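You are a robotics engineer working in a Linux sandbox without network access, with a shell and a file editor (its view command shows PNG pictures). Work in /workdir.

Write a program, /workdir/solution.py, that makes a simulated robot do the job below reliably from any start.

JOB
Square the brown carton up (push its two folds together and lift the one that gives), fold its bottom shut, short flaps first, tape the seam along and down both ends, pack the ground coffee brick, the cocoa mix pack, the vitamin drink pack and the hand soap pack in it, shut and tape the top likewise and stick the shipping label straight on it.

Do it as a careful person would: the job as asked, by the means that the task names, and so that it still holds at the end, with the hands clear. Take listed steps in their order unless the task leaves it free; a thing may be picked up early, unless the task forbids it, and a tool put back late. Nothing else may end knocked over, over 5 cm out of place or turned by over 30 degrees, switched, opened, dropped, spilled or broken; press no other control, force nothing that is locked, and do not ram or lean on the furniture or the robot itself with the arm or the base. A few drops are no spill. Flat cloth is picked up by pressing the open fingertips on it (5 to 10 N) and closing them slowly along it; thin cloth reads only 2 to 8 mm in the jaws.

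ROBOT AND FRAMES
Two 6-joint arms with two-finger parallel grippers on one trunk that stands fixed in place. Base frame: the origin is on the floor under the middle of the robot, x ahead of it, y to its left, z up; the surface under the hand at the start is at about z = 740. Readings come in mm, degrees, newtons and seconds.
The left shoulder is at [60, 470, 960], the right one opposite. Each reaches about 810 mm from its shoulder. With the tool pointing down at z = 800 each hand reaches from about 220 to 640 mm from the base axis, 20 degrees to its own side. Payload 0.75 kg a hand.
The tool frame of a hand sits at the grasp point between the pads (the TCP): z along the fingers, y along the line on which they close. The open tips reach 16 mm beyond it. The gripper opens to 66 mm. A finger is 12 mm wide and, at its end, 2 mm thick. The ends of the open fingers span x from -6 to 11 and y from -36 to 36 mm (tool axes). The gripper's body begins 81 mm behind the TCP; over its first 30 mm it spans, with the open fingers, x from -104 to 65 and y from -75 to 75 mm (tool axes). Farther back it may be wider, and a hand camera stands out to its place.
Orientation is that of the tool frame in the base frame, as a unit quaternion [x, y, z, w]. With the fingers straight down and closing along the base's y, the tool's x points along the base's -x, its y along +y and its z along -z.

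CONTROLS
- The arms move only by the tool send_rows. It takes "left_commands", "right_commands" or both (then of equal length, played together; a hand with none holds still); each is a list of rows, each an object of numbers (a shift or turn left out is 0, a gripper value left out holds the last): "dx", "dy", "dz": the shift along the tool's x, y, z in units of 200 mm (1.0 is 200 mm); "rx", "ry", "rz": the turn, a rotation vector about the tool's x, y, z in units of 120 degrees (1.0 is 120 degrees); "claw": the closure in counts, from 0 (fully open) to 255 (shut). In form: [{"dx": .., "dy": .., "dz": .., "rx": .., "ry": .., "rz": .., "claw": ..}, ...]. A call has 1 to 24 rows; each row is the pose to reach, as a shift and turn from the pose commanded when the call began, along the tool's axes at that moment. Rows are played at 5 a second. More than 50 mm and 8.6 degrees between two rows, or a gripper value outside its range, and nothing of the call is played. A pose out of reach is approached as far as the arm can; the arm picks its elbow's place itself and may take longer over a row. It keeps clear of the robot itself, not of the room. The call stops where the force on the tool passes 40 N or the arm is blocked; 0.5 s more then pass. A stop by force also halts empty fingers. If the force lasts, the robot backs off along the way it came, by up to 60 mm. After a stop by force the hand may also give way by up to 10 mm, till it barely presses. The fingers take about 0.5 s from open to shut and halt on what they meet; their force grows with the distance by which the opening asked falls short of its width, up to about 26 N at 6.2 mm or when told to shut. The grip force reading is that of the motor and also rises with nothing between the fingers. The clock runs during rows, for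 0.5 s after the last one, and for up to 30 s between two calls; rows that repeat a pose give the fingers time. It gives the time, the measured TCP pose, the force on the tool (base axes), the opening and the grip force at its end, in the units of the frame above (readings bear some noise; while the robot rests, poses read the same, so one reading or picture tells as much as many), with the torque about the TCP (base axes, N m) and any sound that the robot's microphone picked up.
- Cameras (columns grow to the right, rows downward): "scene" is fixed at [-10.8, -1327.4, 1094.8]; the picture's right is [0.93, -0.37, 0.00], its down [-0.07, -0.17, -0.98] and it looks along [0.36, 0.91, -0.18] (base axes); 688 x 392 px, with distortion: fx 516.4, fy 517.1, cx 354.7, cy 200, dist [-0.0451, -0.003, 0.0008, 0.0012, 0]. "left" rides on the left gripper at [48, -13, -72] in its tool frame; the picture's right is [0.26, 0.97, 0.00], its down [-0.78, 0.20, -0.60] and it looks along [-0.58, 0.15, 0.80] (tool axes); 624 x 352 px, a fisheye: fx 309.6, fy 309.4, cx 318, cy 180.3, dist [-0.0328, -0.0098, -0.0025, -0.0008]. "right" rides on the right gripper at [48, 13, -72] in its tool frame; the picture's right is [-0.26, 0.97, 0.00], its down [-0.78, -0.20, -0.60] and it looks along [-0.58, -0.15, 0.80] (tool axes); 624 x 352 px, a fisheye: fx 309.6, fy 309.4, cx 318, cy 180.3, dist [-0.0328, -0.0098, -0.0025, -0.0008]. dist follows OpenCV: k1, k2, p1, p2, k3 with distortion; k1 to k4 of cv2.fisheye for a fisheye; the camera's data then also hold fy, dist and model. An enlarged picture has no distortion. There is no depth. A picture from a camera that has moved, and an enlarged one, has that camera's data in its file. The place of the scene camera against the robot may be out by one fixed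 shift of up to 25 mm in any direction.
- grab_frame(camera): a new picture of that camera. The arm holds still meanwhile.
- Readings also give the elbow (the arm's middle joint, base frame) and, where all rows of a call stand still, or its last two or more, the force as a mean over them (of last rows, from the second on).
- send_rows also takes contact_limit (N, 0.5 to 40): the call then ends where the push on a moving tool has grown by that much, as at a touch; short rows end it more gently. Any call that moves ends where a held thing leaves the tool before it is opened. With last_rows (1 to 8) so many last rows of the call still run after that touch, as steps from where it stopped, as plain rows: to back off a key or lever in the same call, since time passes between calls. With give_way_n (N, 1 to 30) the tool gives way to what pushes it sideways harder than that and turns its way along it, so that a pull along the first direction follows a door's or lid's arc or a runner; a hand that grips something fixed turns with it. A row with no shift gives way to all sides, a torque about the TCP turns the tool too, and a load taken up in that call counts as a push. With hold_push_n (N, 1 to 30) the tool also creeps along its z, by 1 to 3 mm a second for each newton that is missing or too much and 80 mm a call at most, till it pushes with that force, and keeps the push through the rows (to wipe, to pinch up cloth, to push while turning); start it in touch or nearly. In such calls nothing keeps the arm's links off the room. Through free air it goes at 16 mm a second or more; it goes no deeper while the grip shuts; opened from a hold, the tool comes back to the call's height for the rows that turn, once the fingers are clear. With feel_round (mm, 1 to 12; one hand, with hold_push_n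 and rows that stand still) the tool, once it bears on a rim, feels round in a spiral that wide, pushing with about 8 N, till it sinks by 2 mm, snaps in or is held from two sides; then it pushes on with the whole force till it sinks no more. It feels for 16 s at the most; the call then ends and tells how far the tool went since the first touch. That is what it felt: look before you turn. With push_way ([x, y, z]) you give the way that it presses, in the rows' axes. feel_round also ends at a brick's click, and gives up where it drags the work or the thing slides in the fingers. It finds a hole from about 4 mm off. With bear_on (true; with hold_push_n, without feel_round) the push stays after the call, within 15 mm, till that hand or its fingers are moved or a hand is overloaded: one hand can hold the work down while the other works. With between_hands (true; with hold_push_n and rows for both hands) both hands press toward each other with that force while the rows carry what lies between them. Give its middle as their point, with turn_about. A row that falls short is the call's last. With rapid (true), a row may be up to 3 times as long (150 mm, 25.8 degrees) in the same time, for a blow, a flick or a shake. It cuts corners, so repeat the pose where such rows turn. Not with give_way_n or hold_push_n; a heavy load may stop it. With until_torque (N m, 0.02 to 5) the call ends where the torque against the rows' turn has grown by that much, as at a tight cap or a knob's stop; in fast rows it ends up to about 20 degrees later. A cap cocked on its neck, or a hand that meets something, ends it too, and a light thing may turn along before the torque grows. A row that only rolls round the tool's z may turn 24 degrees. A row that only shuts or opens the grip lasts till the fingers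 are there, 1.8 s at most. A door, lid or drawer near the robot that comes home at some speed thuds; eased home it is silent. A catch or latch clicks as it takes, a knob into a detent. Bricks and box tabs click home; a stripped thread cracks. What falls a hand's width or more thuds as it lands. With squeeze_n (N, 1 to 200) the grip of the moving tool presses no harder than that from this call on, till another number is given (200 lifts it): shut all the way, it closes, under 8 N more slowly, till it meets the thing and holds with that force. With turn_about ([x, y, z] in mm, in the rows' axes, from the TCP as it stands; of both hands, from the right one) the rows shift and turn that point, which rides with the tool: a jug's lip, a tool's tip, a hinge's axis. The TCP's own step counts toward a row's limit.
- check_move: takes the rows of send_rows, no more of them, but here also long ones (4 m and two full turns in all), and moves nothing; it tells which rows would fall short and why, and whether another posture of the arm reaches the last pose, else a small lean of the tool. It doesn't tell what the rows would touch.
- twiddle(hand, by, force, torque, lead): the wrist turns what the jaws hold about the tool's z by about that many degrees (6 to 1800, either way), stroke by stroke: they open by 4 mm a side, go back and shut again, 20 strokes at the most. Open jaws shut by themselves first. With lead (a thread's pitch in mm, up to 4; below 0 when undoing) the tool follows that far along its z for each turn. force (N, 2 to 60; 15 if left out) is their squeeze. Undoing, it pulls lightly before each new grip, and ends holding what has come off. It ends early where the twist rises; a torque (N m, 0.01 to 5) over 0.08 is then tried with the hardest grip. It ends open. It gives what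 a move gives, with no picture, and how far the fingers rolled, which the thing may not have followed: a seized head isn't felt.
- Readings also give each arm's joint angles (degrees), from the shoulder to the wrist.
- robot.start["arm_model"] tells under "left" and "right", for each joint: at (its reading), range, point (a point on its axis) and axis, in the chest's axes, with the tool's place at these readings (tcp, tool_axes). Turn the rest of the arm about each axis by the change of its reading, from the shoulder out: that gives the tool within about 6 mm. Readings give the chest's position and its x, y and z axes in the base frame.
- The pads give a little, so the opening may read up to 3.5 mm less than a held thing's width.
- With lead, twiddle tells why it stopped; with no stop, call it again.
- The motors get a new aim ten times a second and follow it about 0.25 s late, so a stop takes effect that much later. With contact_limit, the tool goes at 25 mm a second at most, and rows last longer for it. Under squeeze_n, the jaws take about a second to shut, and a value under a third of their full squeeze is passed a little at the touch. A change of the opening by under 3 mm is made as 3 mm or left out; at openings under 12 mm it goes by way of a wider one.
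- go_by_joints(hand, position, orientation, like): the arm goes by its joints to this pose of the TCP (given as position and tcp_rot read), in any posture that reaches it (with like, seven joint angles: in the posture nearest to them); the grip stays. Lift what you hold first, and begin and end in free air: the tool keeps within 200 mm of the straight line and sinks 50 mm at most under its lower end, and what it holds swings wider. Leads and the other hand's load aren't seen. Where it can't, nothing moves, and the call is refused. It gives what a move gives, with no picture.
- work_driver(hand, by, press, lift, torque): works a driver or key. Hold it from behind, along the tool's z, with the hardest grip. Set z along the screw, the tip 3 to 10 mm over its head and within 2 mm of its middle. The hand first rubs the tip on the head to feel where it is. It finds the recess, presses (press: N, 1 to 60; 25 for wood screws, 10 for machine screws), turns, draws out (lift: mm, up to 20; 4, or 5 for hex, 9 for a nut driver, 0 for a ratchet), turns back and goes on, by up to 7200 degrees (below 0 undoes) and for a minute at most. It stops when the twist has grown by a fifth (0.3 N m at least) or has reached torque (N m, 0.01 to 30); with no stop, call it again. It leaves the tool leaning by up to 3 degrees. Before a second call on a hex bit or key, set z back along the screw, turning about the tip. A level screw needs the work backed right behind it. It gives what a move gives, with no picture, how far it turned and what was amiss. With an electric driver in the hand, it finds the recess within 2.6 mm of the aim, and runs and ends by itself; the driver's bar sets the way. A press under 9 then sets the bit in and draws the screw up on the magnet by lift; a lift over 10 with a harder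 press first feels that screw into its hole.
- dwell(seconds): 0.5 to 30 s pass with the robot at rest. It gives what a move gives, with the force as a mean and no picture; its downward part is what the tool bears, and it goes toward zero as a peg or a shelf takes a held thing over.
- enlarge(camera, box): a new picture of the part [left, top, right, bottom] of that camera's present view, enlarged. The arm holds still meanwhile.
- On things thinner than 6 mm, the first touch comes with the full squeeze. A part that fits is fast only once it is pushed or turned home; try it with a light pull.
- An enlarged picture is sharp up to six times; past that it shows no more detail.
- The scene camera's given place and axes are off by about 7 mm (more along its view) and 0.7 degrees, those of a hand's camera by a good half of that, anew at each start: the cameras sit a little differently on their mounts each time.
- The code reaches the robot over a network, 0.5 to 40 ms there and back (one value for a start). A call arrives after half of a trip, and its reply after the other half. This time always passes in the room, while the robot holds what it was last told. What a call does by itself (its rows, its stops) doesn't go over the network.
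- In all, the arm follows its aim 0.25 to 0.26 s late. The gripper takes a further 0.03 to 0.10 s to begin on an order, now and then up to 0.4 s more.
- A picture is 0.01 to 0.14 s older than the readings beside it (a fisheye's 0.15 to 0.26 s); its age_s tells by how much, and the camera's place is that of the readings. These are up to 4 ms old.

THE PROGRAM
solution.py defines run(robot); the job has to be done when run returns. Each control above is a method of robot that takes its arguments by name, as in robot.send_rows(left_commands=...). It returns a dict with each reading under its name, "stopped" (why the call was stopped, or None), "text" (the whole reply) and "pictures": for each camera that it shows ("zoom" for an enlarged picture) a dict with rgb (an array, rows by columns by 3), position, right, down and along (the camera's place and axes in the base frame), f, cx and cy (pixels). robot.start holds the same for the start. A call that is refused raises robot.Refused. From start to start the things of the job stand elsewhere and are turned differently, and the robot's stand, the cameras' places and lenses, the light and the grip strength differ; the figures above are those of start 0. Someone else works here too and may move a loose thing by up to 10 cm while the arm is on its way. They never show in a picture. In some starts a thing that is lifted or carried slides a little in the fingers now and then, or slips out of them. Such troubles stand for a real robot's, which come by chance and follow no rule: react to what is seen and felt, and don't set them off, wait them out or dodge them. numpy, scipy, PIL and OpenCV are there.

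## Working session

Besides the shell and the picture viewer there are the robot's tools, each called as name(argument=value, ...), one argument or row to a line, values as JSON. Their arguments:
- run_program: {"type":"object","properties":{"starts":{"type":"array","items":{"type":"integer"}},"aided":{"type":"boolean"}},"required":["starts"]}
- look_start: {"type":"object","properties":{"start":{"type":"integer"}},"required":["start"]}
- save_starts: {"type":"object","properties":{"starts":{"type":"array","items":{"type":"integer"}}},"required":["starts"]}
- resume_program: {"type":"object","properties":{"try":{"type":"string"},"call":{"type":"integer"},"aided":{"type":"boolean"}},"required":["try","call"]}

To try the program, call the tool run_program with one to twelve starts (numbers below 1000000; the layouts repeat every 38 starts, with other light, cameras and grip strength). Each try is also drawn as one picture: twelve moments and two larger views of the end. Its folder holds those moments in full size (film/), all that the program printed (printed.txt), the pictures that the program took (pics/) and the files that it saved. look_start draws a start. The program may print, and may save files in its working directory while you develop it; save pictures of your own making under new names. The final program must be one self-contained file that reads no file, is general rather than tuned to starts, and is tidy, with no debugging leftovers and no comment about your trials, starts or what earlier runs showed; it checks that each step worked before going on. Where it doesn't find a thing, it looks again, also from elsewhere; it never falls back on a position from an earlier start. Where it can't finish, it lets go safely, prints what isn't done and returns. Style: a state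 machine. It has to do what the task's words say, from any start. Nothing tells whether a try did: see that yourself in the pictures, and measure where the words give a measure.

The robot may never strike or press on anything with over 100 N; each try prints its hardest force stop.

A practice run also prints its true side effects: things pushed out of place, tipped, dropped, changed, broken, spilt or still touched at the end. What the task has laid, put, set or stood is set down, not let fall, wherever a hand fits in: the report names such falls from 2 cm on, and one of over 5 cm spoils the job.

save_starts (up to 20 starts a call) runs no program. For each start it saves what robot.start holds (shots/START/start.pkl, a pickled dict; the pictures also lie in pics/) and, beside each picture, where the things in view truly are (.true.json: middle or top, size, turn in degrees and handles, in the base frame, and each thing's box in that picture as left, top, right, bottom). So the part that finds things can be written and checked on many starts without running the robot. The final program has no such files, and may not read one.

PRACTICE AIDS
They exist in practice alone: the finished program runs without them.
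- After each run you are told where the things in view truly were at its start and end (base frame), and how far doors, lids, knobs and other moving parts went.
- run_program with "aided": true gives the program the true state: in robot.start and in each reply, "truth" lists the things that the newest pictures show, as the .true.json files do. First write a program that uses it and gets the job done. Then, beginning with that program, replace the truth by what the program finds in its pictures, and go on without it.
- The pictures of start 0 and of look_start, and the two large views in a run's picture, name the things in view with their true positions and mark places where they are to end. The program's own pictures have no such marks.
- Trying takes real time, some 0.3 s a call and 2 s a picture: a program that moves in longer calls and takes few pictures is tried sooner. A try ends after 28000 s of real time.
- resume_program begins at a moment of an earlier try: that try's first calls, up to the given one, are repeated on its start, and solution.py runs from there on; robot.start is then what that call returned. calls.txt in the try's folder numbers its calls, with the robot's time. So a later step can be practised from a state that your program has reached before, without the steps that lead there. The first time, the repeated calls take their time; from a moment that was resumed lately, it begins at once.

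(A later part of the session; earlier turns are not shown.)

```bash
cd /workdir; cat src/f_*.py src/g_*.py
```

```text
# ---------------------------------------------------------------------------------------------
# What the robot knows of its workplace, and how it looks about
# ---------------------------------------------------------------------------------------------

# Joint angles (left, right) from which the hands' cameras look over the table, with well varied wrists.
SURVEY = (((14, 10, 110, 46, 37, 152), (49, 36, 64, 8, 73, 136)),
          ((52, 35, 67, -8, 71, 103), (-11, 9, 111, 36, 55, 132)),
          ((43, 41, 59, 29, 96, -8), (-38, 27, 99, 50, 107, 11)),
          ((2, -16, 147, 71, 57, -27), (42, 7, 109, 37, 50, 17)),
          ((74, 34, 81, -67, 93, -102), (47, 19, 104, -58, 92, -82)),
          ((65, 17, 97, -53, 23, -106), (37, -33, 160, -86, 37, -17)),
          ((17, 37, 65, 64, 102, 57), (36, 30, 73, 37, 82, 0)),
          ((15, 5, 85, 0, 85, 15), (-8, 0, 85, 0, 80, -8)))
FITS = 0.45     # the share of a silhouette that has to lie on edges
REST = vec(12, 0, 88, 0, 88, 12)
PLATFORM = 182, 835     # the front and top of what the arms are mounted on
FURNITURE = [box(np.eye(4), (-400, 1500), (-1500, 1500), (TABLE - 200, TABLE)),
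             box(np.eye(4), (-400, PLATFORM[0]), (-700, 700), (775, PLATFORM[1]))]


class Workplace:
    """The things on the table, and the means to get about between them and to measure them."""

    def __init__(self, robot):
        self.rig = Rig(robot)
        self.carton, self.gun, self.feeder = Carton(), Gun(), Feeder()
        self.packs = [Pack("ground coffee brick", "yellow", (100, 52, 40), (1, -1)),
                      Pack("cocoa mix pack", "purple", (95, 52, 36), (-1, 1)),
                      Pack("vitamin drink pack", "orange", (85, 45, 30), (1, 1)),
                      Pack("hand soap pack", "green", (70, 45, 30), (-1, -1))]
        self.near_edge = self.left_edge = None
        self.leaflet, self.seen = [], set()

    def things(self):
        return [self.carton, self.gun, self.feeder] + [pack for pack in self.packs if not pack.packed()]

    def obstacles(self, *ignored):
        ignored += tuple(arm.held.thing for arm in self.rig.arms.values() if arm.held)
        return FURNITURE + self.leaflet + [b for thing in self.things() if thing in self.seen and thing not in ignored
                                           for b in thing.boxes()]

    def approach(self, side, ways, opening=None, step=36):
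        """Travels to the beginning of the handiest of some ways, and returns that way."""
        hand, options = skin(hand_boxes(np.eye(4), SHUT), 40), []
        for way in ways:
            if found := self.rig[side].posture_for(way):
                room = min(clearance(at(M, hand), FURNITURE[1:], 15) for M in way)
                options.append((found[0] + 10 * (15 - room), found[1], way))
        trouble = Trouble(f"the {side} arm cannot reach {ways[0][-1][:3, 3].round() if ways else 'its work'}")
        for _, q, way in sorted(options, key=lambda option: option[0])[:4]:
            try:
                self.rig.travel(side, q, self.obstacles(), opening, step)
                return way
            except Stopped:
                raise
            except Trouble as failure:
                trouble = failure
        raise trouble

    def rest(self, *sides):
        for side in sides:
            if np.abs(self.rig[side].goal_q - REST).max() > 1:
                self.rig.travel(side, REST, self.obstacles())

    def gaze(self, side, points, offsets):
        """Brings a hand's camera to one of the offsets from some points, with as many of them in view as can be."""
        arm, mount = self.rig[side], nominal_mount(side)
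        body, obstacles = skin(arm.body(OPEN), 40), self.obstacles() + self.rig[other(side)].boxes()
        fingers, options = finger_boxes(inv(mount), OPEN, 4), []
        for offset, roll, tilt in itertools.product(offsets, range(0, 360, 30), (-14, -4)):
            camera = pose(points.mean(0) + offset, aim(-offset, rot(Z, roll) @ X) @ rot(X, tilt))
            local, M = at(inv(camera), points), camera @ inv(mount)
            shown = (np.abs(np.arctan2(local[:, :2], local[:, 2:])) < (0.9, 0.55)).all(1) & ~hidden(0 * Z, local, fingers)
            if reach(side, M) < 575 and clearance(at(M, body), obstacles, 30) > 25 and arm.posture_for([M]):
                options.append((shown.mean(), M))
        most = max((share for share, _ in options), default=0)
        self.approach(side, [[M] for share, M in options if share > most - 0.1], OPEN)

    def look(self, *sides):
        self.rig.call("dwell", seconds=0.5)
        return [View(self.rig.picture(side), self.rig, side) for side in sides]

    def measure(self, thing, views, radii=(12, 7, 4, 3), **options):
        """Fits a thing to the views. Returns the share of its silhouette that lies on their edges."""
        screens = [b for o in self.things() if o.name != thing.name and o in self.seen for b in o.boxes()]
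        on_edges, in_view = fit(views, [thing], radii, screens, **options).get(thing, (0, 0))
        self.support = on_edges, in_view #DEV
        return on_edges / max(in_view, 25)

    def locate(self, thing, side):
        """Looks for a thing that lies on the table: where it was last seen, then from higher up and round about."""
        last, middle = thing.values.copy(), thing.middle()
        height = 300 if thing is self.carton else 220
        for aside, more in ((0 * X, 0), (0 * X, 110), (110 * Y, 60), (-110 * Y, 60), (-110 * X, 60), (110 * X, 60)):
            target = middle + aside
            home = toward_shoulder(side, target)
            self.gaze(side, thing.landmarks() + aside, [(height + more) * unit(Z + slant * home) for slant in (0.15, 0.5, 0.9)])
            views = self.look(side)
            match = find(thing, views, area_round(target, 340 if thing is self.carton else 260), self.backdrop())
            if abs(wrap(thing.values[2] - last[2])) > 90 and thing.period == 180:
                thing.values = thing.reversed().values
            if match > 0.4 and self.measure(thing, views) > FITS:
                self.seen.add(thing)
                thing.sure = True
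                return
            thing.values = last.copy()
        raise Trouble(f"the {thing.name} is not to be seen")

    def inspect(self, *guesses):
        """Measures the opened carton's place and folds from two sides. Guesses are other shapes that it may have."""
        carton, results = self.carton, []
        home = toward_shoulder(RIGHT, carton.mouth()[:3, 3])
        for distance, slants in ((390, (0.7, 0.5)), (450, (0.3, 0.5, 1))):
            views = []
            for asides in ((20, 35), (-20, -35)):
                self.gaze(RIGHT, carton.landmarks(), [distance * unit(Z + slant * rot(Z, aside) @ home)
                                                      for aside in asides for slant in slants])
                views += self.look(RIGHT)
            for moved in (False, True):
                for shape in (carton, *guesses):
                    twin = shape.changed(search(shape, views) if moved else shape.values)
                    share = self.measure(twin, views, (30, 20, 12, 7, 4, 3), plain=0.15)
                    results.append((share - 0.05 * (shape is not carton), twin))
                share, twin = max(results, key=lambda result: result[0])
                if share > (0.5 if moved else 0.6):
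                    carton.values, carton.stance = twin.values, twin.stance
                    self.share = share #DEV
                    return
        raise Trouble("the carton is not to be seen as it should be")

    def tape_gaps(self):
        """The stretches of the tape's track on which the right camera finds a gap, also from a second side."""
        carton, gaps = self.carton, []
        far, near = ([(end, 0, z) for z in (-10, -27, -43)] for end in (114, -114))
        stretches = {"far end": (far, ((80, 120), [-190], (40, 90, 140)), ((60, 110), [-120], (170, 220))),
                     "near end": (near, ((-90, -140), [-170], (90, 140, 190)), ((-80, -130), (-40, 40), (200, 250))),
                     "seam": ([(along, 0, 2) for along in range(-99, 100, 18)],
                              ((-60, 0), (-100, -160), [300]), ((-150, 120), (0, -60), [260]))}
        for name, (track, *viewpoints) in stretches.items():
            mouth, shown = carton.mouth(), np.zeros(len(track), bool)
            face = np.concatenate([at(mouth, np.add(track, (0, aside, 0))) for aside in (-55, 0, 55)])
            for offsets in viewpoints:
                self.gaze(RIGHT, face, [mouth[:3, :3] @ offset for offset in itertools.product(*offsets)])
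                views, twin = self.look(RIGHT), carton.changed(carton.values)
                self.measure(twin, views, plain=0.15)
                shown |= tape_shows(views[0], at(twin.mouth(), track), mouth[:3, 1])
                if shown.all():
                    break
            else:
                gaps.append(name)
        return gaps

    def look_inside(self):
        """Notes which packs show on the open carton's floor."""
        carton = self.carton
        floor = at(carton.frame(), list(itertools.product(range(-100, 101, 5), range(-65, 66, 5), [40])))
        self.gaze(RIGHT, floor[::13], [vec(x, y, 320) for x in (0, -30) for y in (0, -30)])
        view = self.look(RIGHT)[0]
        pixels = view.project(floor[view.sees(floor, carton.boxes())])
        print("   inside", np.round([25 * sample(view.tint(pack.tint), pixels).sum() / pack.size[0] / pack.size[1] for pack in self.packs], 1)) #DEV
        for pack in (pack for pack in self.packs if not pack.sure):
            inside = 25 * sample(view.tint(pack.tint), pixels).sum() > 0.2 * pack.size[0] * pack.size[1]
            pack.floor = TABLE + Carton.FLOOR * inside

    def backdrop(self):
        return self.leaflet + [box(pose((740, 0, TABLE)), (0, 500), span(2000), span(100))]

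    def learn_colours(self, views, carton=None):
        for arm in self.rig.arms.values():
            arm.card = card_chroma([view for view in views if view.arm is arm], carton)
        for view in views:
            view.tints.clear()

    def survey(self):
        """Finds everything, and learns the errors of the arms and cameras from how the views agree."""
        rig, carton, views = self.rig, self.carton, []
        for postures in SURVEY:
            rig.swing({side: [vec(*q)] for side, q in zip(SIDES, postures)})
            views += self.look(*SIDES)
        self.learn_colours(views)
        if find(carton, views, WHOLE_TABLE) < 0.3:
            raise Trouble("the carton is not to be seen")
        fit(views, [carton], (40, 30, 20, 12, 7, 4), calibrate=True)
        self.learn_colours(views, carton)
        carton.values = max((carton, carton.reversed()), key=lambda twin: slit_darkness(twin, views)).values
        self.near_edge, self.left_edge, self.leaflet = table_limits(views)
        self.seen, taken = {carton}, self.backdrop()
        for thing in self.things()[1:]:
            if find(thing, views, WHOLE_TABLE, taken) > 0.25:
                self.seen.add(thing)
                taken += grown(thing.boxes(), 15)
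        self.feeder.values[2] = wrap(self.feeder.values[2], 180)
        fit(views, [thing for thing in self.things() if thing in self.seen - {self.gun}], (12, 8, 5, 3, 3), calibrate=True)
        for thing in self.things():
            side = RIGHT if thing is self.gun else LEFT
            thing.sure = thing in self.seen
            if not thing.sure:
                thing.values[:2] = SHOULDER[side][:2] + (400, -200 if side == LEFT else -100)
            if not thing.sure or thing is self.gun:
                self.locate(thing, side)


# ---------------------------------------------------------------------------------------------
# Where on the table each piece of work is done
# ---------------------------------------------------------------------------------------------

def squaring_ways(carton):
    return [(LEFT, fixed_fold_stop(carton, wall)) for wall in (2, 90)] + \
           [(RIGHT, rising_fold_push(carton, wall)) for wall in (2, 60, 100, 135)]


def closing_ways(carton):
    ways = [(side, long_flap_pinch(carton, side, angle)) for side in SIDES for angle in (0, -75)]
    ways += [(RIGHT, backed(short_flap_pinch(carton, flap, 0), 45)) for flap in (Carton.FAR, Carton.NEAR)]
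    ways += [(side, long_flap_push(carton, side, 90)) for side in SIDES]
    ways += [(LEFT, short_flaps_hold(carton)[0]), (LEFT, seam_span(carton, 3)), (LEFT, side_hold(carton, 3))]
    return ways + [(RIGHT, gun_at(carton, *place) @ GUN_GRIP) for place in ((165, 5, 85), TAPE_WAY[-1])]


def footprint(carton, margin=0):
    """A box round a lying carton's outline or a standing carton's walls."""
    x = (-110, 260) if carton.lies() else span(228)
    y = span(254 if carton.lies() else 158)
    return box(carton.frame(), (x[0] - margin, x[1] + margin), (y[0] - margin, y[1] + margin), (0, 60))


class Planner(Workplace):
    """Chooses the spots for the work, and where the packs wait meanwhile."""

    def __init__(self, robot):
        super().__init__(robot)
        self.squaring_spot = self.closing_spot = self.packing_spot = None

    def fixtures(self):
        return FURNITURE[1:] + self.leaflet + self.feeder.boxes() + self.gun.boxes()

    def awkwardness(self, ways, shapes, room=30):
        """By how many mm the hands have to stretch, and they or the carton's shapes come too near to what stands fast."""
        fixtures, hand = self.fixtures(), skin(hand_boxes(np.eye(4), SHUT), 45)
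        stretch = sum(np.interp(reach(side, M), (545, 572, 700), (0, 27, 900)) for side, M in ways)
        cramp = sum(np.interp(clearance(at(M, hand), fixtures, 20), (-30, 8, 20), (500, 24, 0)) for _, M in ways)
        return stretch + cramp + 3 * sum(max(0, room - clearance(skin([shape], 30), fixtures, room)) for shape in shapes)

    def overhang(self, carton, margin):
        return max(0, self.near_edge + margin - skin([footprint(carton)], 500)[:, 0].min())

    def choose_spots(self):
        def best(preferred, xs, ys, yaws, cost):
            return min((vec(*spot) for spot in itertools.product(xs, ys, yaws)),
                       key=lambda spot: cost(spot) + 0.15 * norm((spot - preferred) * (1, 1, 3)))

        def for_squaring(spot):
            carton = self.carton.moved(spot, "flat")
            leaning = box(carton.frame(), (-190, -110), span(254), (45, 110))
            return self.awkwardness(squaring_ways(carton), [footprint(carton), leaning]) + self.overhang(carton, -50)

        def for_closing(spot):
            tall, low = (self.carton.moved(spot, stance, 90, [0] * 4) for stance in ("upturned", "upright"))
            roller = box(low.frame(), (110, 160), span(60), (30, 100))
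            clamps = [(side, half_turn_way(tall, side)[i]) for side in SIDES for i in (2, -3)]
            return self.awkwardness(closing_ways(tall) + closing_ways(low) + clamps, [footprint(low), roller]) / 2 + \
                3 * self.overhang(low, -28) + 2 * max(0, PLATFORM[0] + 75 - at(low.frame(), -114 * X)[0])

        def for_packing(spot):
            carton = self.carton.moved(spot, "upright", 90, [0] * 4)
            ways = [(LEFT, M) for pack in self.packs for M in packing_way(carton, pack, pack_grip(pack, 0, 18, 0))[::3]]
            ways += [(side, long_flap_pinch(carton, side, -75)) for side in SIDES]
            return self.awkwardness(ways, [footprint(carton)]) / 2 + 3 * self.overhang(carton, -25) + \
                max(0, spot[1] + 380 - self.left_edge)

        self.packing_spot = best((335, 0, -20), range(305, 410, 15), range(-30, 90, 15), (-40, -25, -10), for_packing)
        self.squaring_spot = best((370, -125, -90), range(305, 410, 15), range(-170, -90, 15), (-100, -90, -80), for_squaring)
        self.closing_spot = best((375, -65, -18), range(330, 410, 15), range(-140, -40, 15), (-32, -25, -18, -11), for_closing)

    def landing(self):
        """The tube as it is to stand after its quarter turn: near the closing spot, with room for its slanting walls."""
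        def cost(carton):
            ways = [(side, long_flap_pinch(carton, side)) for side in SIDES]
            return self.awkwardness(ways, carton.boxes()[2::3], 40) + 3 * self.overhang(carton, -30) + \
                0.2 * norm(carton.values[:3] - self.closing_spot)

        steps = itertools.product((-30, -15, 0, 15), (-30, -15, 0), (0, 10, 20))
        return min((self.carton.moved(self.closing_spot + step, "upturned", 75, [0] * 4) for step in steps), key=cost)

    def slide_plan(self):
        """The flat carton's stages: where it lies, shifted to where there is room, turned there, at the squaring spot."""
        carton, goal, fixtures = self.carton, self.carton.moved(self.squaring_spot), self.fixtures()[1:]
        here, yaw, outline = carton.middle(), carton.values[2], skin([box(np.eye(4), (-110, 260), span(254), (5, 5))], 25)
        outline = outline[(np.abs(outline[:, :2] - (75, 0)) > (180, 120)).any(1)]

        def room(*stages):
            points = np.concatenate([at(M, outline) for M in dense([stage.frame() for stage in stages], 40, 8)])
            return clearance(points, fixtures, 24)

        turn = wrap(goal.values[2] - yaw)
        if abs(turn) < 4 or abs(turn) < 10 and room(carton.centred(goal.middle(), yaw)) > min(room(goal), 24) - 8:
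            turn, goal = 0, carton.centred(goal.middle(), yaw)

        def plan(middle):
            return [carton, carton.centred(middle, yaw), carton.centred(middle, yaw + turn), goal]

        def cost(middle):
            stages = plan(middle)
            turning = [carton.centred(middle, yaw + share * turn) for share in np.linspace(0, 1, 2 + int(abs(turn) / 25))]
            presses = [(side, top_press(side, at(stage.frame(), point), 32)) for stage in turning[::len(turning) - 1]
                       for side, point in turning_points(stages[1], stages[2]).items()]
            lacks = (min(room(carton), 24) - room(*stages[:2]), 24 - room(*turning), min(room(goal), 24) - room(*stages[2:]))
            return 4 * np.maximum(lacks, 0).sum() + (self.awkwardness(presses, []) / 2 + 12 * (norm(middle - here) > 1) if turn else 0) + \
                0.05 * norm(middle - goal.middle()) + max(0, self.near_edge + 80 - middle[0])

        return plan(min([here, goal.middle()] + [vec(x, y, TABLE) for x in range(290, 450, 20) for y in range(-330, -140, 20)], key=cost))

    def work_zones(self):
        """Boxes in which no pack may lie."""
        stages = [stage.frame() for stage in self.slide_plan()]
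        zones = [footprint(self.carton.moved((*M[:2, 3], yaw_of(M))), 22) for M in dense(stages, 50, 15)[1:]]
        M = flat_pose(*self.squaring_spot)
        zones += [box(M, (-185, -110), span(290), (0, 60)), box(M, (-300, -110), span(110), (0, 60))]
        zones += [box(flat_pose(*self.closing_spot), span(110), (0, 255), (0, 60))]
        return zones + [footprint(self.carton.moved(spot, "upright"), 75) for spot in (self.closing_spot, self.packing_spot)]

    def gaps(self, pack, spots, *groups):
        """For each group of boxes, how far from them the pack would lie at each spot; last, how far within the table."""
        outline = skin(pack.boxes(vec(0, 0, 0)), 35)
        outline = outline[outline[:, 2] == outline[:, 2].max()]
        turned = {yaw: outline @ rot(Z, yaw).T for yaw in set(spots[:, 2])}
        points = np.array([turned[yaw] + (x, y, 0) for x, y, yaw in spots])
        edges = np.minimum(points[..., 0].min(1) - self.near_edge, self.left_edge - points[..., 1].max(1))
        return [np.min([distances(points, *b).min(1) for b in boxes], 0) for boxes in groups] + [edges]

    def neighbours(self, pack):
        return [b for thing in self.packs + [self.carton] if thing is not pack for b in thing.boxes()]

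    def spot_costs(self, pack, spots):
        """How bad the spots are for a pack that the left hand is to take later."""
        neighbours, fixtures, edges = self.gaps(pack, spots, self.neighbours(pack), self.fixtures())
        stretch = np.linalg.norm(spots[:, :2] - SHOULDER[LEFT][:2], axis=1)
        lacks = np.array([22 - edges, 26 - neighbours, 60 - fixtures, stretch - 520, 260 - stretch])
        return np.where((edges > 2) & (neighbours > 10), (4, 3, 2, 1, 1) @ np.maximum(lacks, 0), math.inf)

    def parking_places(self, pack):
        """Places (x, y, yaw) outside of the work zones, the best first."""
        spots = np.array(list(itertools.product(np.arange(self.near_edge + 35, 690, 15.0),
                                                np.arange(60, self.left_edge - 30, 15.0), range(0, 180, 30))))
        room = self.gaps(pack, spots, self.work_zones())[0]
        costs = self.spot_costs(pack, spots) - 0.3 * np.minimum(room, 110) + 20 * np.maximum(-room, 0)
        return [spots[i] for i in np.argsort(costs)[:25] if costs[i] < math.inf]

    def pose_cost(self, side, M, opening, *ignored):
        """How awkward it is for a hand to come down to this pose; infinite where it cannot."""
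        found = self.rig[side].posture_for([backed(M, 50), M]) if reach(side, M) < 585 else None
        room = found and clearance(at(M, skin(hand_boxes(np.eye(4), opening), 12)), self.obstacles(*ignored)[1:], 25)
        return found[0] + 4 * (25 - room) if found and room > 2 else math.inf

    def grip_cost(self, pack, spot, grip):
        return self.pose_cost(LEFT, pack.frame(spot) @ grip, pack.opening, pack)

    def next_to_park(self, waiting):
        """The pack, grip and place for the handiest move out of the work zones; None if there is none."""
        takes = [(self.grip_cost(pack, pack.values, grip) + abs(lean) + abs(offset), pack, grip)
                 for pack in waiting for flip in (0, 180) for lean in (0, 18, -18, 30, -35) for offset in (0, 14, -14)
                 for grip in [pack_grip(pack, flip, lean, offset)]]
        places = {}
        for cost, pack, grip in sorted(takes, key=lambda take: take[0])[:12]:
            if cost < math.inf:
                if pack not in places:
                    places[pack] = self.parking_places(pack)
                puts = [(self.grip_cost(pack, spot, grip) + 4 * rank, spot)
                        for rank, place in enumerate(places[pack]) for spot in (place, place + (0, 0, 180))]
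                cost, spot = min(puts, key=lambda put: put[0], default=(math.inf, None))
                if cost < math.inf:
                    return pack, grip, spot
        return None

    def packing_grip(self, pack):
        """The handiest grip on a pack of those with which the hand fits into the carton; None if there is none."""
        cost, grip = min(((self.grip_cost(pack, pack.values, grip) + 10 * rank, grip)
                          for rank, (lean, offset) in enumerate(((15, -4), (22, 4), (6, -16), (-3, -26)))
                          for grip in (pack_grip(pack, flip, lean, offset) for flip in (0, 180))), key=lambda take: take[0])
        return grip if cost < math.inf else None

    def nudge_plan(self, pack):
        """The hand and way that slide a pack, by its top, to where the left hand can take it better."""
        steps = np.array([length * rot(Z, angle)[:, 0] for angle in range(0, 360, 20) for length in (45, 80, 115, 150)])
        costs = self.spot_costs(pack, pack.values + steps) + 0.2 * np.linalg.norm(steps, axis=1)
        for share in (0.25, 0.5, 0.75):
            costs[self.gaps(pack, pack.values + share * steps, self.neighbours(pack) + self.fixtures())[0] < 6] = math.inf
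        for i in np.argsort(costs)[:12]:
            point, options = at(pack.frame(), pack.size[2] * Z) - 8 * unit(steps[i]), []
            for side, lean, azimuth in itertools.product(SIDES, (15, 35), (0, -50, 50, -100, 100)):
                M = top_press(side, point, lean, azimuth)
                way = [M, shift(M, steps[i])]
                options.append((sum(self.pose_cost(side, M, SHUT, pack) for M in way), side, way))
            cost, side, way = min(options, key=lambda option: option[0])
            if cost + costs[i] < math.inf:
                return side, way
        raise Trouble(f"no hand can get at the {pack.name}")

    def labelling_spot(self):
        """The nearest spot for the shut carton at which it is out of the left hand's way to the label."""
        here = self.carton.values[:3]
        hand = np.concatenate([at(M, skin(hand_boxes(np.eye(4), 40), 25)) for M in peeling_way(self.feeder)[:3]])

        def cost(step):
            carton = self.carton.moved(here + step)
            walls = box(carton.frame(), span(228), span(158), (0, 106))
            ways = [(LEFT, M) for M in sticking_way(carton.label_place())[::4]]
            return self.awkwardness(ways, [walls], 20) + 3 * self.overhang(carton, -25) + \
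                6 * (22 - clearance(hand, [walls], 22)) + 0.1 * norm(step) + 25 * step.any()

        return here + min((vec(x, y, 0) for x in range(-45, 46, 15) for y in range(-195, 46, 15)), key=cost)
```

```bash
cd /workdir; cat src/h_*.py
```

```text
# ---------------------------------------------------------------------------------------------
# Handling
# ---------------------------------------------------------------------------------------------

class Worker(Planner):
    """The pieces of handwork that the job is made of."""

    def withdraw(self, sides, back=25, up=30, step=15):
        """Takes hands off what they touch."""
        for side in sides:
            self.rig[side].exert()
        self.rig.move({side: self.reachable(side, shift(backed(self.rig[side].goal(), back), up * Z)) for side in sides}, step)

    def reachable(self, side, M):
        """M, or, if the arm would be stretched there, a pose that is nearer to the shoulder."""
        return shift(M, max(0, reach(side, M) - 585) * 1.1 * toward_shoulder(side, M[:3, 3]))

    def free_hand(self, side):
        """After trouble: takes a hand out of the work. It keeps only a pack, the gun or the label."""
        arm = self.rig[side]
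        held = arm.held
        arm.exert()
        if held and arm.width < held.thing.grasp[0]:
            held.release()
        elif held and held.thing is self.carton:
            self.rig.move({side: shift(arm.goal(), (TABLE - skin(held.boxes(), 500)[:, 2].min()) * Z)}, 10)
            held.release()
        if not arm.held:
            self.rig.grip(side, arm.width + 20, 3, squeeze_n=FULL_SQUEEZE)
        if clearance(skin(arm.boxes()), self.obstacles()[1:] + self.rig[other(side)].boxes()) < 40 or arm.goal()[2, 3] < TABLE + 80:
            self.withdraw([side], *((0, 110) if arm.held else (55, 30)), step=10)

    def drag(self, options, force):
        """Presses the shut fingers on something and slides it along, each hand by the handiest of its ways."""
        rig = self.rig
        ways = {side: self.approach(side, [[shift(way[0], 25 * Z)] + way for way in options[side]], SHUT)[1:]
                for side in options}
        rig.settle(*ways)
        rig.move({side: way[0] for side, way in ways.items()}, 9)
        for side in ways:
            rig[side].exert(-force * Z, EDGE)
        rig.stay(ways)
        rig.move({side: way[1:] for side, way in ways.items()}, 13)
        self.withdraw(ways, 0, 35)

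    def nudge(self, pack):
        side, way = self.nudge_plan(pack)
        self.rest(other(side))
        self.drag({side: [way]}, 6)
        pack.values[:2] += (way[1] - way[0])[:2, 3]
        pack.sure = False
        if side == RIGHT:
            self.rest(RIGHT)

    def take(self, thing, grip):
        """Picks a pack or the gun up. Returns False if it no longer lies where it was seen."""
        rig, side, last = self.rig, thing.hand, thing.values.copy()
        self.approach(side, [[backed(thing.frame() @ grip, 50), thing.frame() @ grip]], thing.opening)
        thing.sure = False
        if self.measure(thing, self.look(side), (14, 8, 4, 3)) < FITS or norm(thing.values - last) > 12:
            thing.values = last
            return False
        M = thing.frame() @ grip
        rig.move({side: backed(M, 27)}, 15)
        rig.settle(side)
        rig.move({side: M}, 9)
        miss = at(inv(rig[side].tool()), M[:3, 3]) * (1, 0, 1)
        rig.grip(side, SHUT, squeeze_n=thing.squeeze)
        if not rig[side].grasps(thing):
            raise Trouble(f"the {thing.name} is not in the jaws")
        rig[side].held = Held(thing, rig[side], pose(miss) @ inv(grip))
        rig.move({side: self.reachable(side, shift(M, 55 * Z))}, 10)
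        return True

    def set_down(self, thing, M, height=55):
        """Lowers a thing in the hand till its frame is at M, and lets go of it."""
        rig, side = self.rig, thing.hand
        held = rig[side].held
        self.approach(side, [[shift(held.hand_for(M), height * Z), held.hand_for(M)]], step=28)
        rig.settle(side)
        if self.measure(held, self.look(side), (12, 7, 4, 3)) < FITS:
            held.values[:] = 0
        rig.move({side: shift(held.hand_for(M), 15 * Z)}, 15)
        rig.settle(side)
        rig.move({side: shift(held.hand_for(M), -Z)}, 6)
        held.release()
        rig.grip(side, thing.opening, 3, squeeze_n=FULL_SQUEEZE)
        self.withdraw([side], 50, 0)

    def meet_folds(self, wall, higher):
        """Brings the fingertips to the lying carton's two folds. At a flat one, the table tells the height."""
        rig, carton = self.rig, self.carton

        def hands(gap, height=0.0):
            return {LEFT: shift(fixed_fold_stop(carton, wall, gap), height * Z),
                    RIGHT: shift(rising_fold_push(carton, wall, gap), height * Z)}

        for side in SIDES:
            later = [M for hand, M in squaring_ways(carton) if hand == side]
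            self.approach(side, [[hands(16, 30)[side], hands(0)[side]] + later[1:]], SHUT)
        rig.move(hands(10, 7), 12)
        rig.settle(*SIDES)
        if carton.stance == "flat":
            for side in SIDES:
                rig[side].exert(-3 * Z, EDGE)
            rig.move({LEFT: hands(6)[LEFT], RIGHT: hands(6, -4.5)[RIGHT]}, 4)
            higher += rig[RIGHT].lag()[2] - 1.5
            rig[RIGHT].exert()
            rig.move({RIGHT: hands(5, higher)[RIGHT]}, 3)
            rig.settle(RIGHT, within=0.8, along=Z)
        rig.move({LEFT: hands(0)[LEFT], RIGHT: hands(0, higher)[RIGHT]}, 3)

    def push_open(self, first):
        """Pushes the folds together and lifts the one that gives, till the walls stand upright."""
        rig, carton = self.rig, self.carton

        def squeeze(wall, share=1.0):
            push = share * np.interp(wall, (7, 14, 25, 45, 90), (16, 13, 9, 5, 3)) * carton.frame()[:3, 0]
            rig[LEFT].exert(push - np.interp(wall, (25, 62), (3, 0)) * Z, EDGE)
            rig[RIGHT].exert(-push - np.interp(wall, (45, 90), (0, 8)) * Z, EDGE)

        def apart():
            return norm(at(rig[LEFT].tool(), EDGE) - at(rig[RIGHT].tool(), EDGE))

        def go(*walls, step=7):
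            rig.move({LEFT: [fixed_fold_stop(carton, wall) for wall in walls],
                      RIGHT: [rising_fold_push(carton, wall) for wall in walls]}, step)

        for share in (0.5, 1):
            squeeze(first, share)
            rig.stay(SIDES, 2)
        before = apart()
        for wall in (wall for wall in (7, 14, 25, 35, 45, 54, 62, 69, 75, 83, 90) if wall > first + 3):
            squeeze(wall)
            go(wall)
            if wall == 35 and first < 10 and apart() > before - 7:
                go(20, 4, step=12)
                raise Trouble("the carton did not open")
        carton.stance, carton.values[Carton.WALL] = "tube", 90

    def lean_over(self):
        """Leans the walls over as far as they go, so that they spring back to about square."""
        rig, carton = self.rig, self.carton
        rig[LEFT].exert()
        rig[RIGHT].exert(-10 * Z - 2 * carton.frame()[:3, 0], EDGE)
        rig.move({LEFT: fixed_fold_stop(carton, 90, 35), RIGHT: rising_fold_push(carton, 96)}, 12)
        self.rest(LEFT)
        rig.move({RIGHT: [rising_fold_push(carton, wall) for wall in (105, 115, 125, 137)]}, 11)
        rig[RIGHT].exert(-4 * Z, EDGE)
        rig.move({RIGHT: [rising_fold_push(carton, wall) for wall in (125, 112, 100, 90)]}, 11)
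        rig[RIGHT].exert()
        rig.move({RIGHT: [shift(rising_fold_push(carton, 85, gap), up * Z) for gap, up in ((3, 4), (14, 14), (30, 45))]}, 7)
        carton.values[Carton.WALL] = 84

    def pinch(self, poses):
        """Shuts the jaws on flaps, and moves the hands to where the flaps lie flat in the jaws."""
        self.rig.stay(poses, 2, dict.fromkeys(poses, SHUT), squeeze_n=FULL_SQUEEZE)
        self.rig.move(poses, 7)
        for side in poses:
            if not self.rig[side].grasps(self.carton):
                raise Trouble(f"the {side} hand has no flap in its jaws")

    def quarter_turn(self):
        """Lifts the lying tube by its upper bottom flap, and stands it on its top flaps."""
        rig, carton, arm = self.rig, self.carton, self.rig[RIGHT]
        standing = self.landing()
        self.rest(LEFT)
        for rise in (55, 125):
            ways = [quarter_turn_way(carton, standing, lean, rise) for lean in (20, 10, 30)]
            outline = at(inv(ways[0][-1]), skin(standing.boxes(), 40))
            if min(clearance(at(M, outline), self.obstacles(carton)[2:], 30) for M in ways[0][5:-1]) > 20:
                break
        way = self.approach(RIGHT, ways, 50)
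        end = way[-1]
        rig.move({RIGHT: way[1:3]}, 12)
        self.pinch({RIGHT: way[3]})
        carton.stance, carton.values = standing.stance, standing.values
        arm.held = Held(carton, arm, inv(end) @ carton.frame())
        rig.move({RIGHT: way[4]}, 12)
        rig.move({RIGHT: way[5:-1] + [shift(end, 45 * Z)]}, 24, 5)
        rig.settle(RIGHT)
        rig.move({RIGHT: [shift(end, 15 * Z), shift(end, 2 * Z)]}, 7)
        rig.grip(RIGHT, 44, 3)
        arm.held = None
        self.withdraw([RIGHT], 60, 0)

    def spread_at(self, spot):
        """Takes the standing carton by both long flaps, draws it to a spot, trues it up and spreads those flaps."""
        rig, carton = self.rig, self.carton
        stages = [carton.moved(carton.values[:3] + share * (spot - carton.values[:3])) for share in np.linspace(0, 1, 5)]
        if carton.stance == "upturned":
            stages += [carton.moved(spot, wall=wall) for wall in (90 + 10 * np.sign(90 - carton.values[Carton.WALL]), 90)]
        ways = {}
        for side in SIDES:
            angle = min(carton.values[Carton.LONG_FLAP[side]], -14)
            ways[side] = [long_flap_pinch(carton, side)] + [long_flap_pinch(stage, side, angle) for stage in stages]
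            ways[side] += [long_flap_pinch(stages[-1], side, spread) for spread in (-45, -60, -75, -55, -36)]
            self.approach(side, [[backed(ways[side][0], 50)] + ways[side]], 44)
        rig.settle(*SIDES)
        rig.move({side: way[0] for side, way in ways.items()}, 12)
        self.pinch({side: way[1] for side, way in ways.items()})
        rig.move({side: way[2:] for side, way in ways.items()}, 12)
        carton.values = np.r_[stages[-1].values[:Carton.LEFT_FLAP], -35, -35]
        rig.stay(SIDES, 3, dict.fromkeys(SIDES, 40))
        self.withdraw(SIDES, 55, 0)

    def fold_short(self, flap):
        """Bends a short flap inward in the jaws, then presses it well past level so that it stays low."""
        rig, carton, arm = self.rig, self.carton, self.rig[RIGHT]
        first = max(carton.values[flap], 8)
        start = short_flap_pinch(carton, flap, carton.values[flap])
        bends = [short_flap_pinch(carton, flap, angle) for angle in np.linspace(first, 60, 4)]
        stages = np.array([(61, 58, 14), (61, 58, 14), (64, 57, 16), (68, 55, 20), (72, 51, 26), (76, 45, 33), (81, 37, 40),
                           (87, 28, 46), (94, 19, 50), (102, 13, 50), (110, 8, 50), (117, 6, 50), (124, 5, 50), (124, 5, 50)])
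        presses = [short_flap_press(carton, flap, *stage) for stage in stages]
        leaves = [shift(short_flap_press(carton, flap, bend, 5, 50), up * Z) for bend, up in ((100, 10), (90, 105))]
        self.approach(RIGHT, [[backed(start, 45), start] + bends + presses], 60)
        rig.move({RIGHT: start}, 12)
        self.pinch({RIGHT: bends[0]})
        rig.move({RIGHT: bends[1:]}, 8)
        arm.exert(-3 * Z, END)
        rig.play({RIGHT: arm.follow(presses, arm.goal_q)}, {RIGHT: list(stages[:, 2])})
        arm.exert()
        rig.move({RIGHT: leaves}, 15)
        carton.values[flap] = 75

    def fold_long(self, side):
        """Pushes a long flap down from outside, and keeps it down."""
        rig, carton, flap = self.rig, self.carton, Carton.LONG_FLAP[side]
        outward = SIGN[side] * carton.mouth()[:3, 1]
        way = [long_flap_push(carton, side, angle) for angle in np.linspace(carton.values[flap] - 6, 90, 9)]
        self.approach(side, [[shift(way[0], 30 * outward)] + way], SHUT)
        rig.move({side: way[:-3]}, 8)
        rig[side].exert(-4 * Z - 3 * outward, END)
        rig.move({side: way[-3:-1]}, 6)
        rig[side].exert(-9 * Z, END)
        rig.move({side: way[-1]}, 5)
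        print("   lag", side, rig[side].lag().round()) #DEV
        if rig[side].lag()[2] > 14:
            raise Trouble(f"the {side} long flap does not go down")
        carton.values[flap] = 90

    def hold_shorts(self):
        rig, carton = self.rig, self.carton
        way = self.approach(LEFT, [short_flaps_hold(carton)], OPEN)
        rig.move({LEFT: way[1]}, 14)
        for force, M in ((4, way[2]), (8, way[3])):
            rig[LEFT].exert(-force * Z, END)
            rig.move({LEFT: M}, 6)
        carton.values[[Carton.FAR, Carton.NEAR]] = 95

    def span_seam(self):
        """The left hand holds both long flaps down."""
        rig, carton = self.rig, self.carton
        way = self.approach(LEFT, [[seam_span(carton, height) for height in (75, 55, 3)]], OPEN)
        rig.move({LEFT: way[1]}, 12)
        rig[LEFT].exert(-14 * Z, END)
        rig.move({LEFT: way[2]}, 7)
        print("   lag span", rig[LEFT].lag().round()) #DEV
        if rig[LEFT].lag()[2] > 12:
            raise Trouble("the long flaps do not go down")
        carton.values[Carton.FAR:] = 90

    def leave_flap(self, side):
        self.rig[side].exert()
        aside = (15 if side == LEFT else -70) * self.carton.mouth()[:3, 1]
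        self.rig.move({side: shift(self.rig[side].goal(), aside + 75 * Z)}, 14)

    def roll(self, push, *places, step=8):
        """Moves the gun's roller through places (along, height, tilt) while it presses (along, up)."""
        arm, mouth = self.rig[RIGHT], self.carton.mouth()
        arm.exert(mouth[:3, :3] @ vec(push[0], 0, push[1]), arm.held.in_tool()[:3, 3])
        self.rig.move({RIGHT: [arm.held.hand_for(gun_at(self.carton, *place)) for place in places]}, step, 3)

    def aim_gun(self, place):
        """The gun pivots in the jaws. The left camera shows how far the roller is off the seam by that."""
        rig, held = self.rig, self.rig[RIGHT].held
        across = np.arange(-80.0, 81)
        band = np.stack(np.meshgrid(np.arange(-16, 5, 4), [-9], across, indexing="ij"), -1).reshape(6, -1, 3)
        for _ in range(5):
            self.roll((0, 0), place, step=10)
            rig.settle(RIGHT, within=3)
            view = self.look(LEFT)[0]
            profile = sample(view.tint("tape"), view.project(at(held.frame(), band))).mean(0)
            match = np.convolve(profile, np.repeat((-1, 1, -1), (8, 48, 8)) / 48, "same")
            aside = across[match.argmax()] if match.max() > 0.3 else 0
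            print("   aim", aside) #DEV
            held.values[4] += math.degrees(aside / norm(GUN_GRIP[:3, 3]))
            if match.max() > 0.5 and abs(aside) < 6:
                return
        raise Trouble("the gun's roller is not to be seen")

    def tape_far_end(self):
        """Draws the tape up the far wall and onto the flaps, which the left hand holds down."""
        rig, carton, held = self.rig, self.carton, self.rig[RIGHT].held
        twin = carton.changed(carton.values)
        self.measure(twin, self.look(LEFT), (20, 12, 7, 4, 3), plain=0.5)
        carton.values[:3] = twin.values[:3]
        held.values[4] = -8
        self.approach(RIGHT, [[held.hand_for(gun_at(carton, *place)) for place in TAPE_WAY]], step=24)
        self.aim_gun(TAPE_WAY[0])
        self.roll((0, 0), *TAPE_WAY[1:3], step=15)
        rig.settle(RIGHT, within=3)
        self.roll((-4, 0), (114, -48, 85), (94, -48, 94), step=6)
        self.roll((-4, 1), (94, -8, 94), step=5)
        self.roll((-2, 1), (112, 8, 86), TAPE_WAY[3], step=6)
        self.aim_gun((104, 32, 82))
        self.roll((-1, -4), (102, 12, 82), (65, 10, 81), step=6)
        held.taken = held.taken @ pose((at(inv(carton.mouth()), held.frame()[:3, 3])[2] - 13) * X)

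    def tape_near_end(self):
        """The left hand steps aside. The roller goes over the near edge, presses it, and goes down the wall."""
        rig, carton = self.rig, self.carton
        self.withdraw([LEFT], 25, 25)
        way = self.approach(LEFT, [[side_hold(carton, 30), side_hold(carton, 3)]], SHUT)
        rig[LEFT].exert(-14 * Z, END)
        rig.move({LEFT: way[1]}, 7)
        lowest = at(carton.mouth(), (-125, 0, -50))
        tilt = np.clip(math.degrees(math.atan2(PLATFORM[1] - lowest[2], lowest[0] - PLATFORM[0])), 27, 40)
        self.roll((-1, -4), (0, 9, 77), (-112, 9, 68), step=10)
        self.roll((-1, -2), (-128, 9, 66), step=4)
        self.roll((0, 0), (-142, 6, 62), (-140, -5, 42), step=7)
        self.roll((4, 0), (-121, -5, 40), step=6)
        self.roll((0, 0), (-138, -5, 40), (-138, -11, tilt), step=8)
        self.roll((6, 0), (-118, -11, tilt), step=6)
        self.roll((6, -1), (-118, -46, tilt), step=4)
        self.roll((4, 0), (-124, -50, 58), step=5)
        self.roll((0, 0), (-140, -35, 58), (-150, 80, 50), step=15)
        self.withdraw([LEFT], 40, 30)

    def half_turn(self):
        """Both hands press on the long walls, lift the carton, roll it over and set it on its taped bottom."""
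        rig, carton = self.rig, self.carton
        turned = carton.moved(carton.values[:3], "upright", 180 - carton.values[Carton.WALL], [0] * 4)
        ways = {side: half_turn_way(carton, side) for side in SIDES}

        def go(first, last, step):
            rig.move({side: way[first:last] for side, way in ways.items()}, step, 4.5)

        for side in SIDES:
            self.approach(side, [ways[side]], OPEN)
        go(1, 2, 10)
        rig.settle(*SIDES)
        for side in SIDES:
            rig[side].exert(-10 * SIGN[side] * carton.mouth()[:3, 1], TIP)
        go(2, 3, 2)
        go(3, -3, 10)
        go(-3, -2, 6)
        carton.stance, carton.values = turned.stance, turned.values
        for side in SIDES:
            rig[side].exert()
        go(-2, None, 10)

    def stow(self, pack):
        """Lowers the pack in the left hand into the carton, and lets go of it close over the floor."""
        rig, arm = self.rig, self.rig[LEFT]
        held = arm.held
        self.approach(LEFT, [packing_way(self.carton, pack, inv(held.in_tool()))], step=28)
        rig.settle(LEFT)
        if self.measure(held, self.look(LEFT), (12, 7, 4, 3)) < FITS:
            held.values[:] = 0
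        way = packing_way(self.carton, pack, inv(held.in_tool()))
        rig.move({LEFT: way[1]}, 14)
        rig.settle(LEFT)
        rig.move({LEFT: way[2:]}, 9)
        held.release()
        pack.floor = TABLE + Carton.FLOOR
        rig.grip(LEFT, pack.size[1] + 7, 3, squeeze_n=FULL_SQUEEZE)
        rig.move({LEFT: [backed(way[-1], 25)] + way[1::-1]}, 14)

    def peel_label(self):
        rig, arm, feeder = self.rig, self.rig[LEFT], self.feeder
        way = self.approach(LEFT, [peeling_way(feeder)], 40)
        rig.move({LEFT: way[1]}, 9)
        rig.settle(LEFT)
        rig.move({LEFT: way[2]}, 6)
        miss = at(inv(arm.tool()), way[2][:3, 3]) * (1, 0, 1)
        rig.grip(LEFT, SHUT, 3, squeeze_n=FULL_SQUEEZE)
        rig.move({LEFT: way[3:]}, 7)
        feeder.has_label = False
        arm.held = Held(Label(feeder.label_place(), (14, 6)), arm, pose(miss) @ inv(label_hand(np.eye(4), -40, 0, 0)))

    def lay_label(self):
        """Lays the label down. The right hand holds it while the finger under it is drawn out."""
        rig, arm, place = self.rig, self.rig[LEFT], self.carton.label_place()
        arm.held.values *= (1, 0, 1, 0, 1, 0)
        way = [arm.held.hand_for(M @ inv(label_hand(np.eye(4), -40, 0, 0))) for M in sticking_way(place)]
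        rig.move({LEFT: way[0]}, 10)
        rig.settle(LEFT)
        rig.move({LEFT: way[1:-1]}, 8)
        rig.settle(LEFT)
        rig.move({LEFT: way[-1]}, 4)
        arm.held = None
        self.dab_label([(30, 0)], 10)
        leaves = [shift(way[-1], place[:3, :3] @ vec(along, 0, up)) for along, up in ((-2, 7), (-30, 9), (-50, 25), (-70, 70))]
        rig.move({LEFT: leaves[0]}, 3, openings={LEFT: 14})
        rig.move({LEFT: leaves[1]}, 4)
        rig.move({LEFT: leaves[2:]}, 10)

    def dab_label(self, points, force):
        """The right hand presses on points of the label, one after the other, and stays on the last."""
        rig, place = self.rig, self.carton.label_place()
        presses = [label_press(place, *point) for point in points]
        if not rig[RIGHT].forces:
            self.approach(RIGHT, [[shift(presses[0], 30 * Z)] + presses], SHUT)
        for M in presses:
            rig[RIGHT].exert()
            rig.move({RIGHT: [shift(rig[RIGHT].goal(), 16 * Z), shift(M, 16 * Z), M]}, 12)
            rig[RIGHT].exert(-force * Z, EDGE)
            rig.stay([RIGHT], 2)
```

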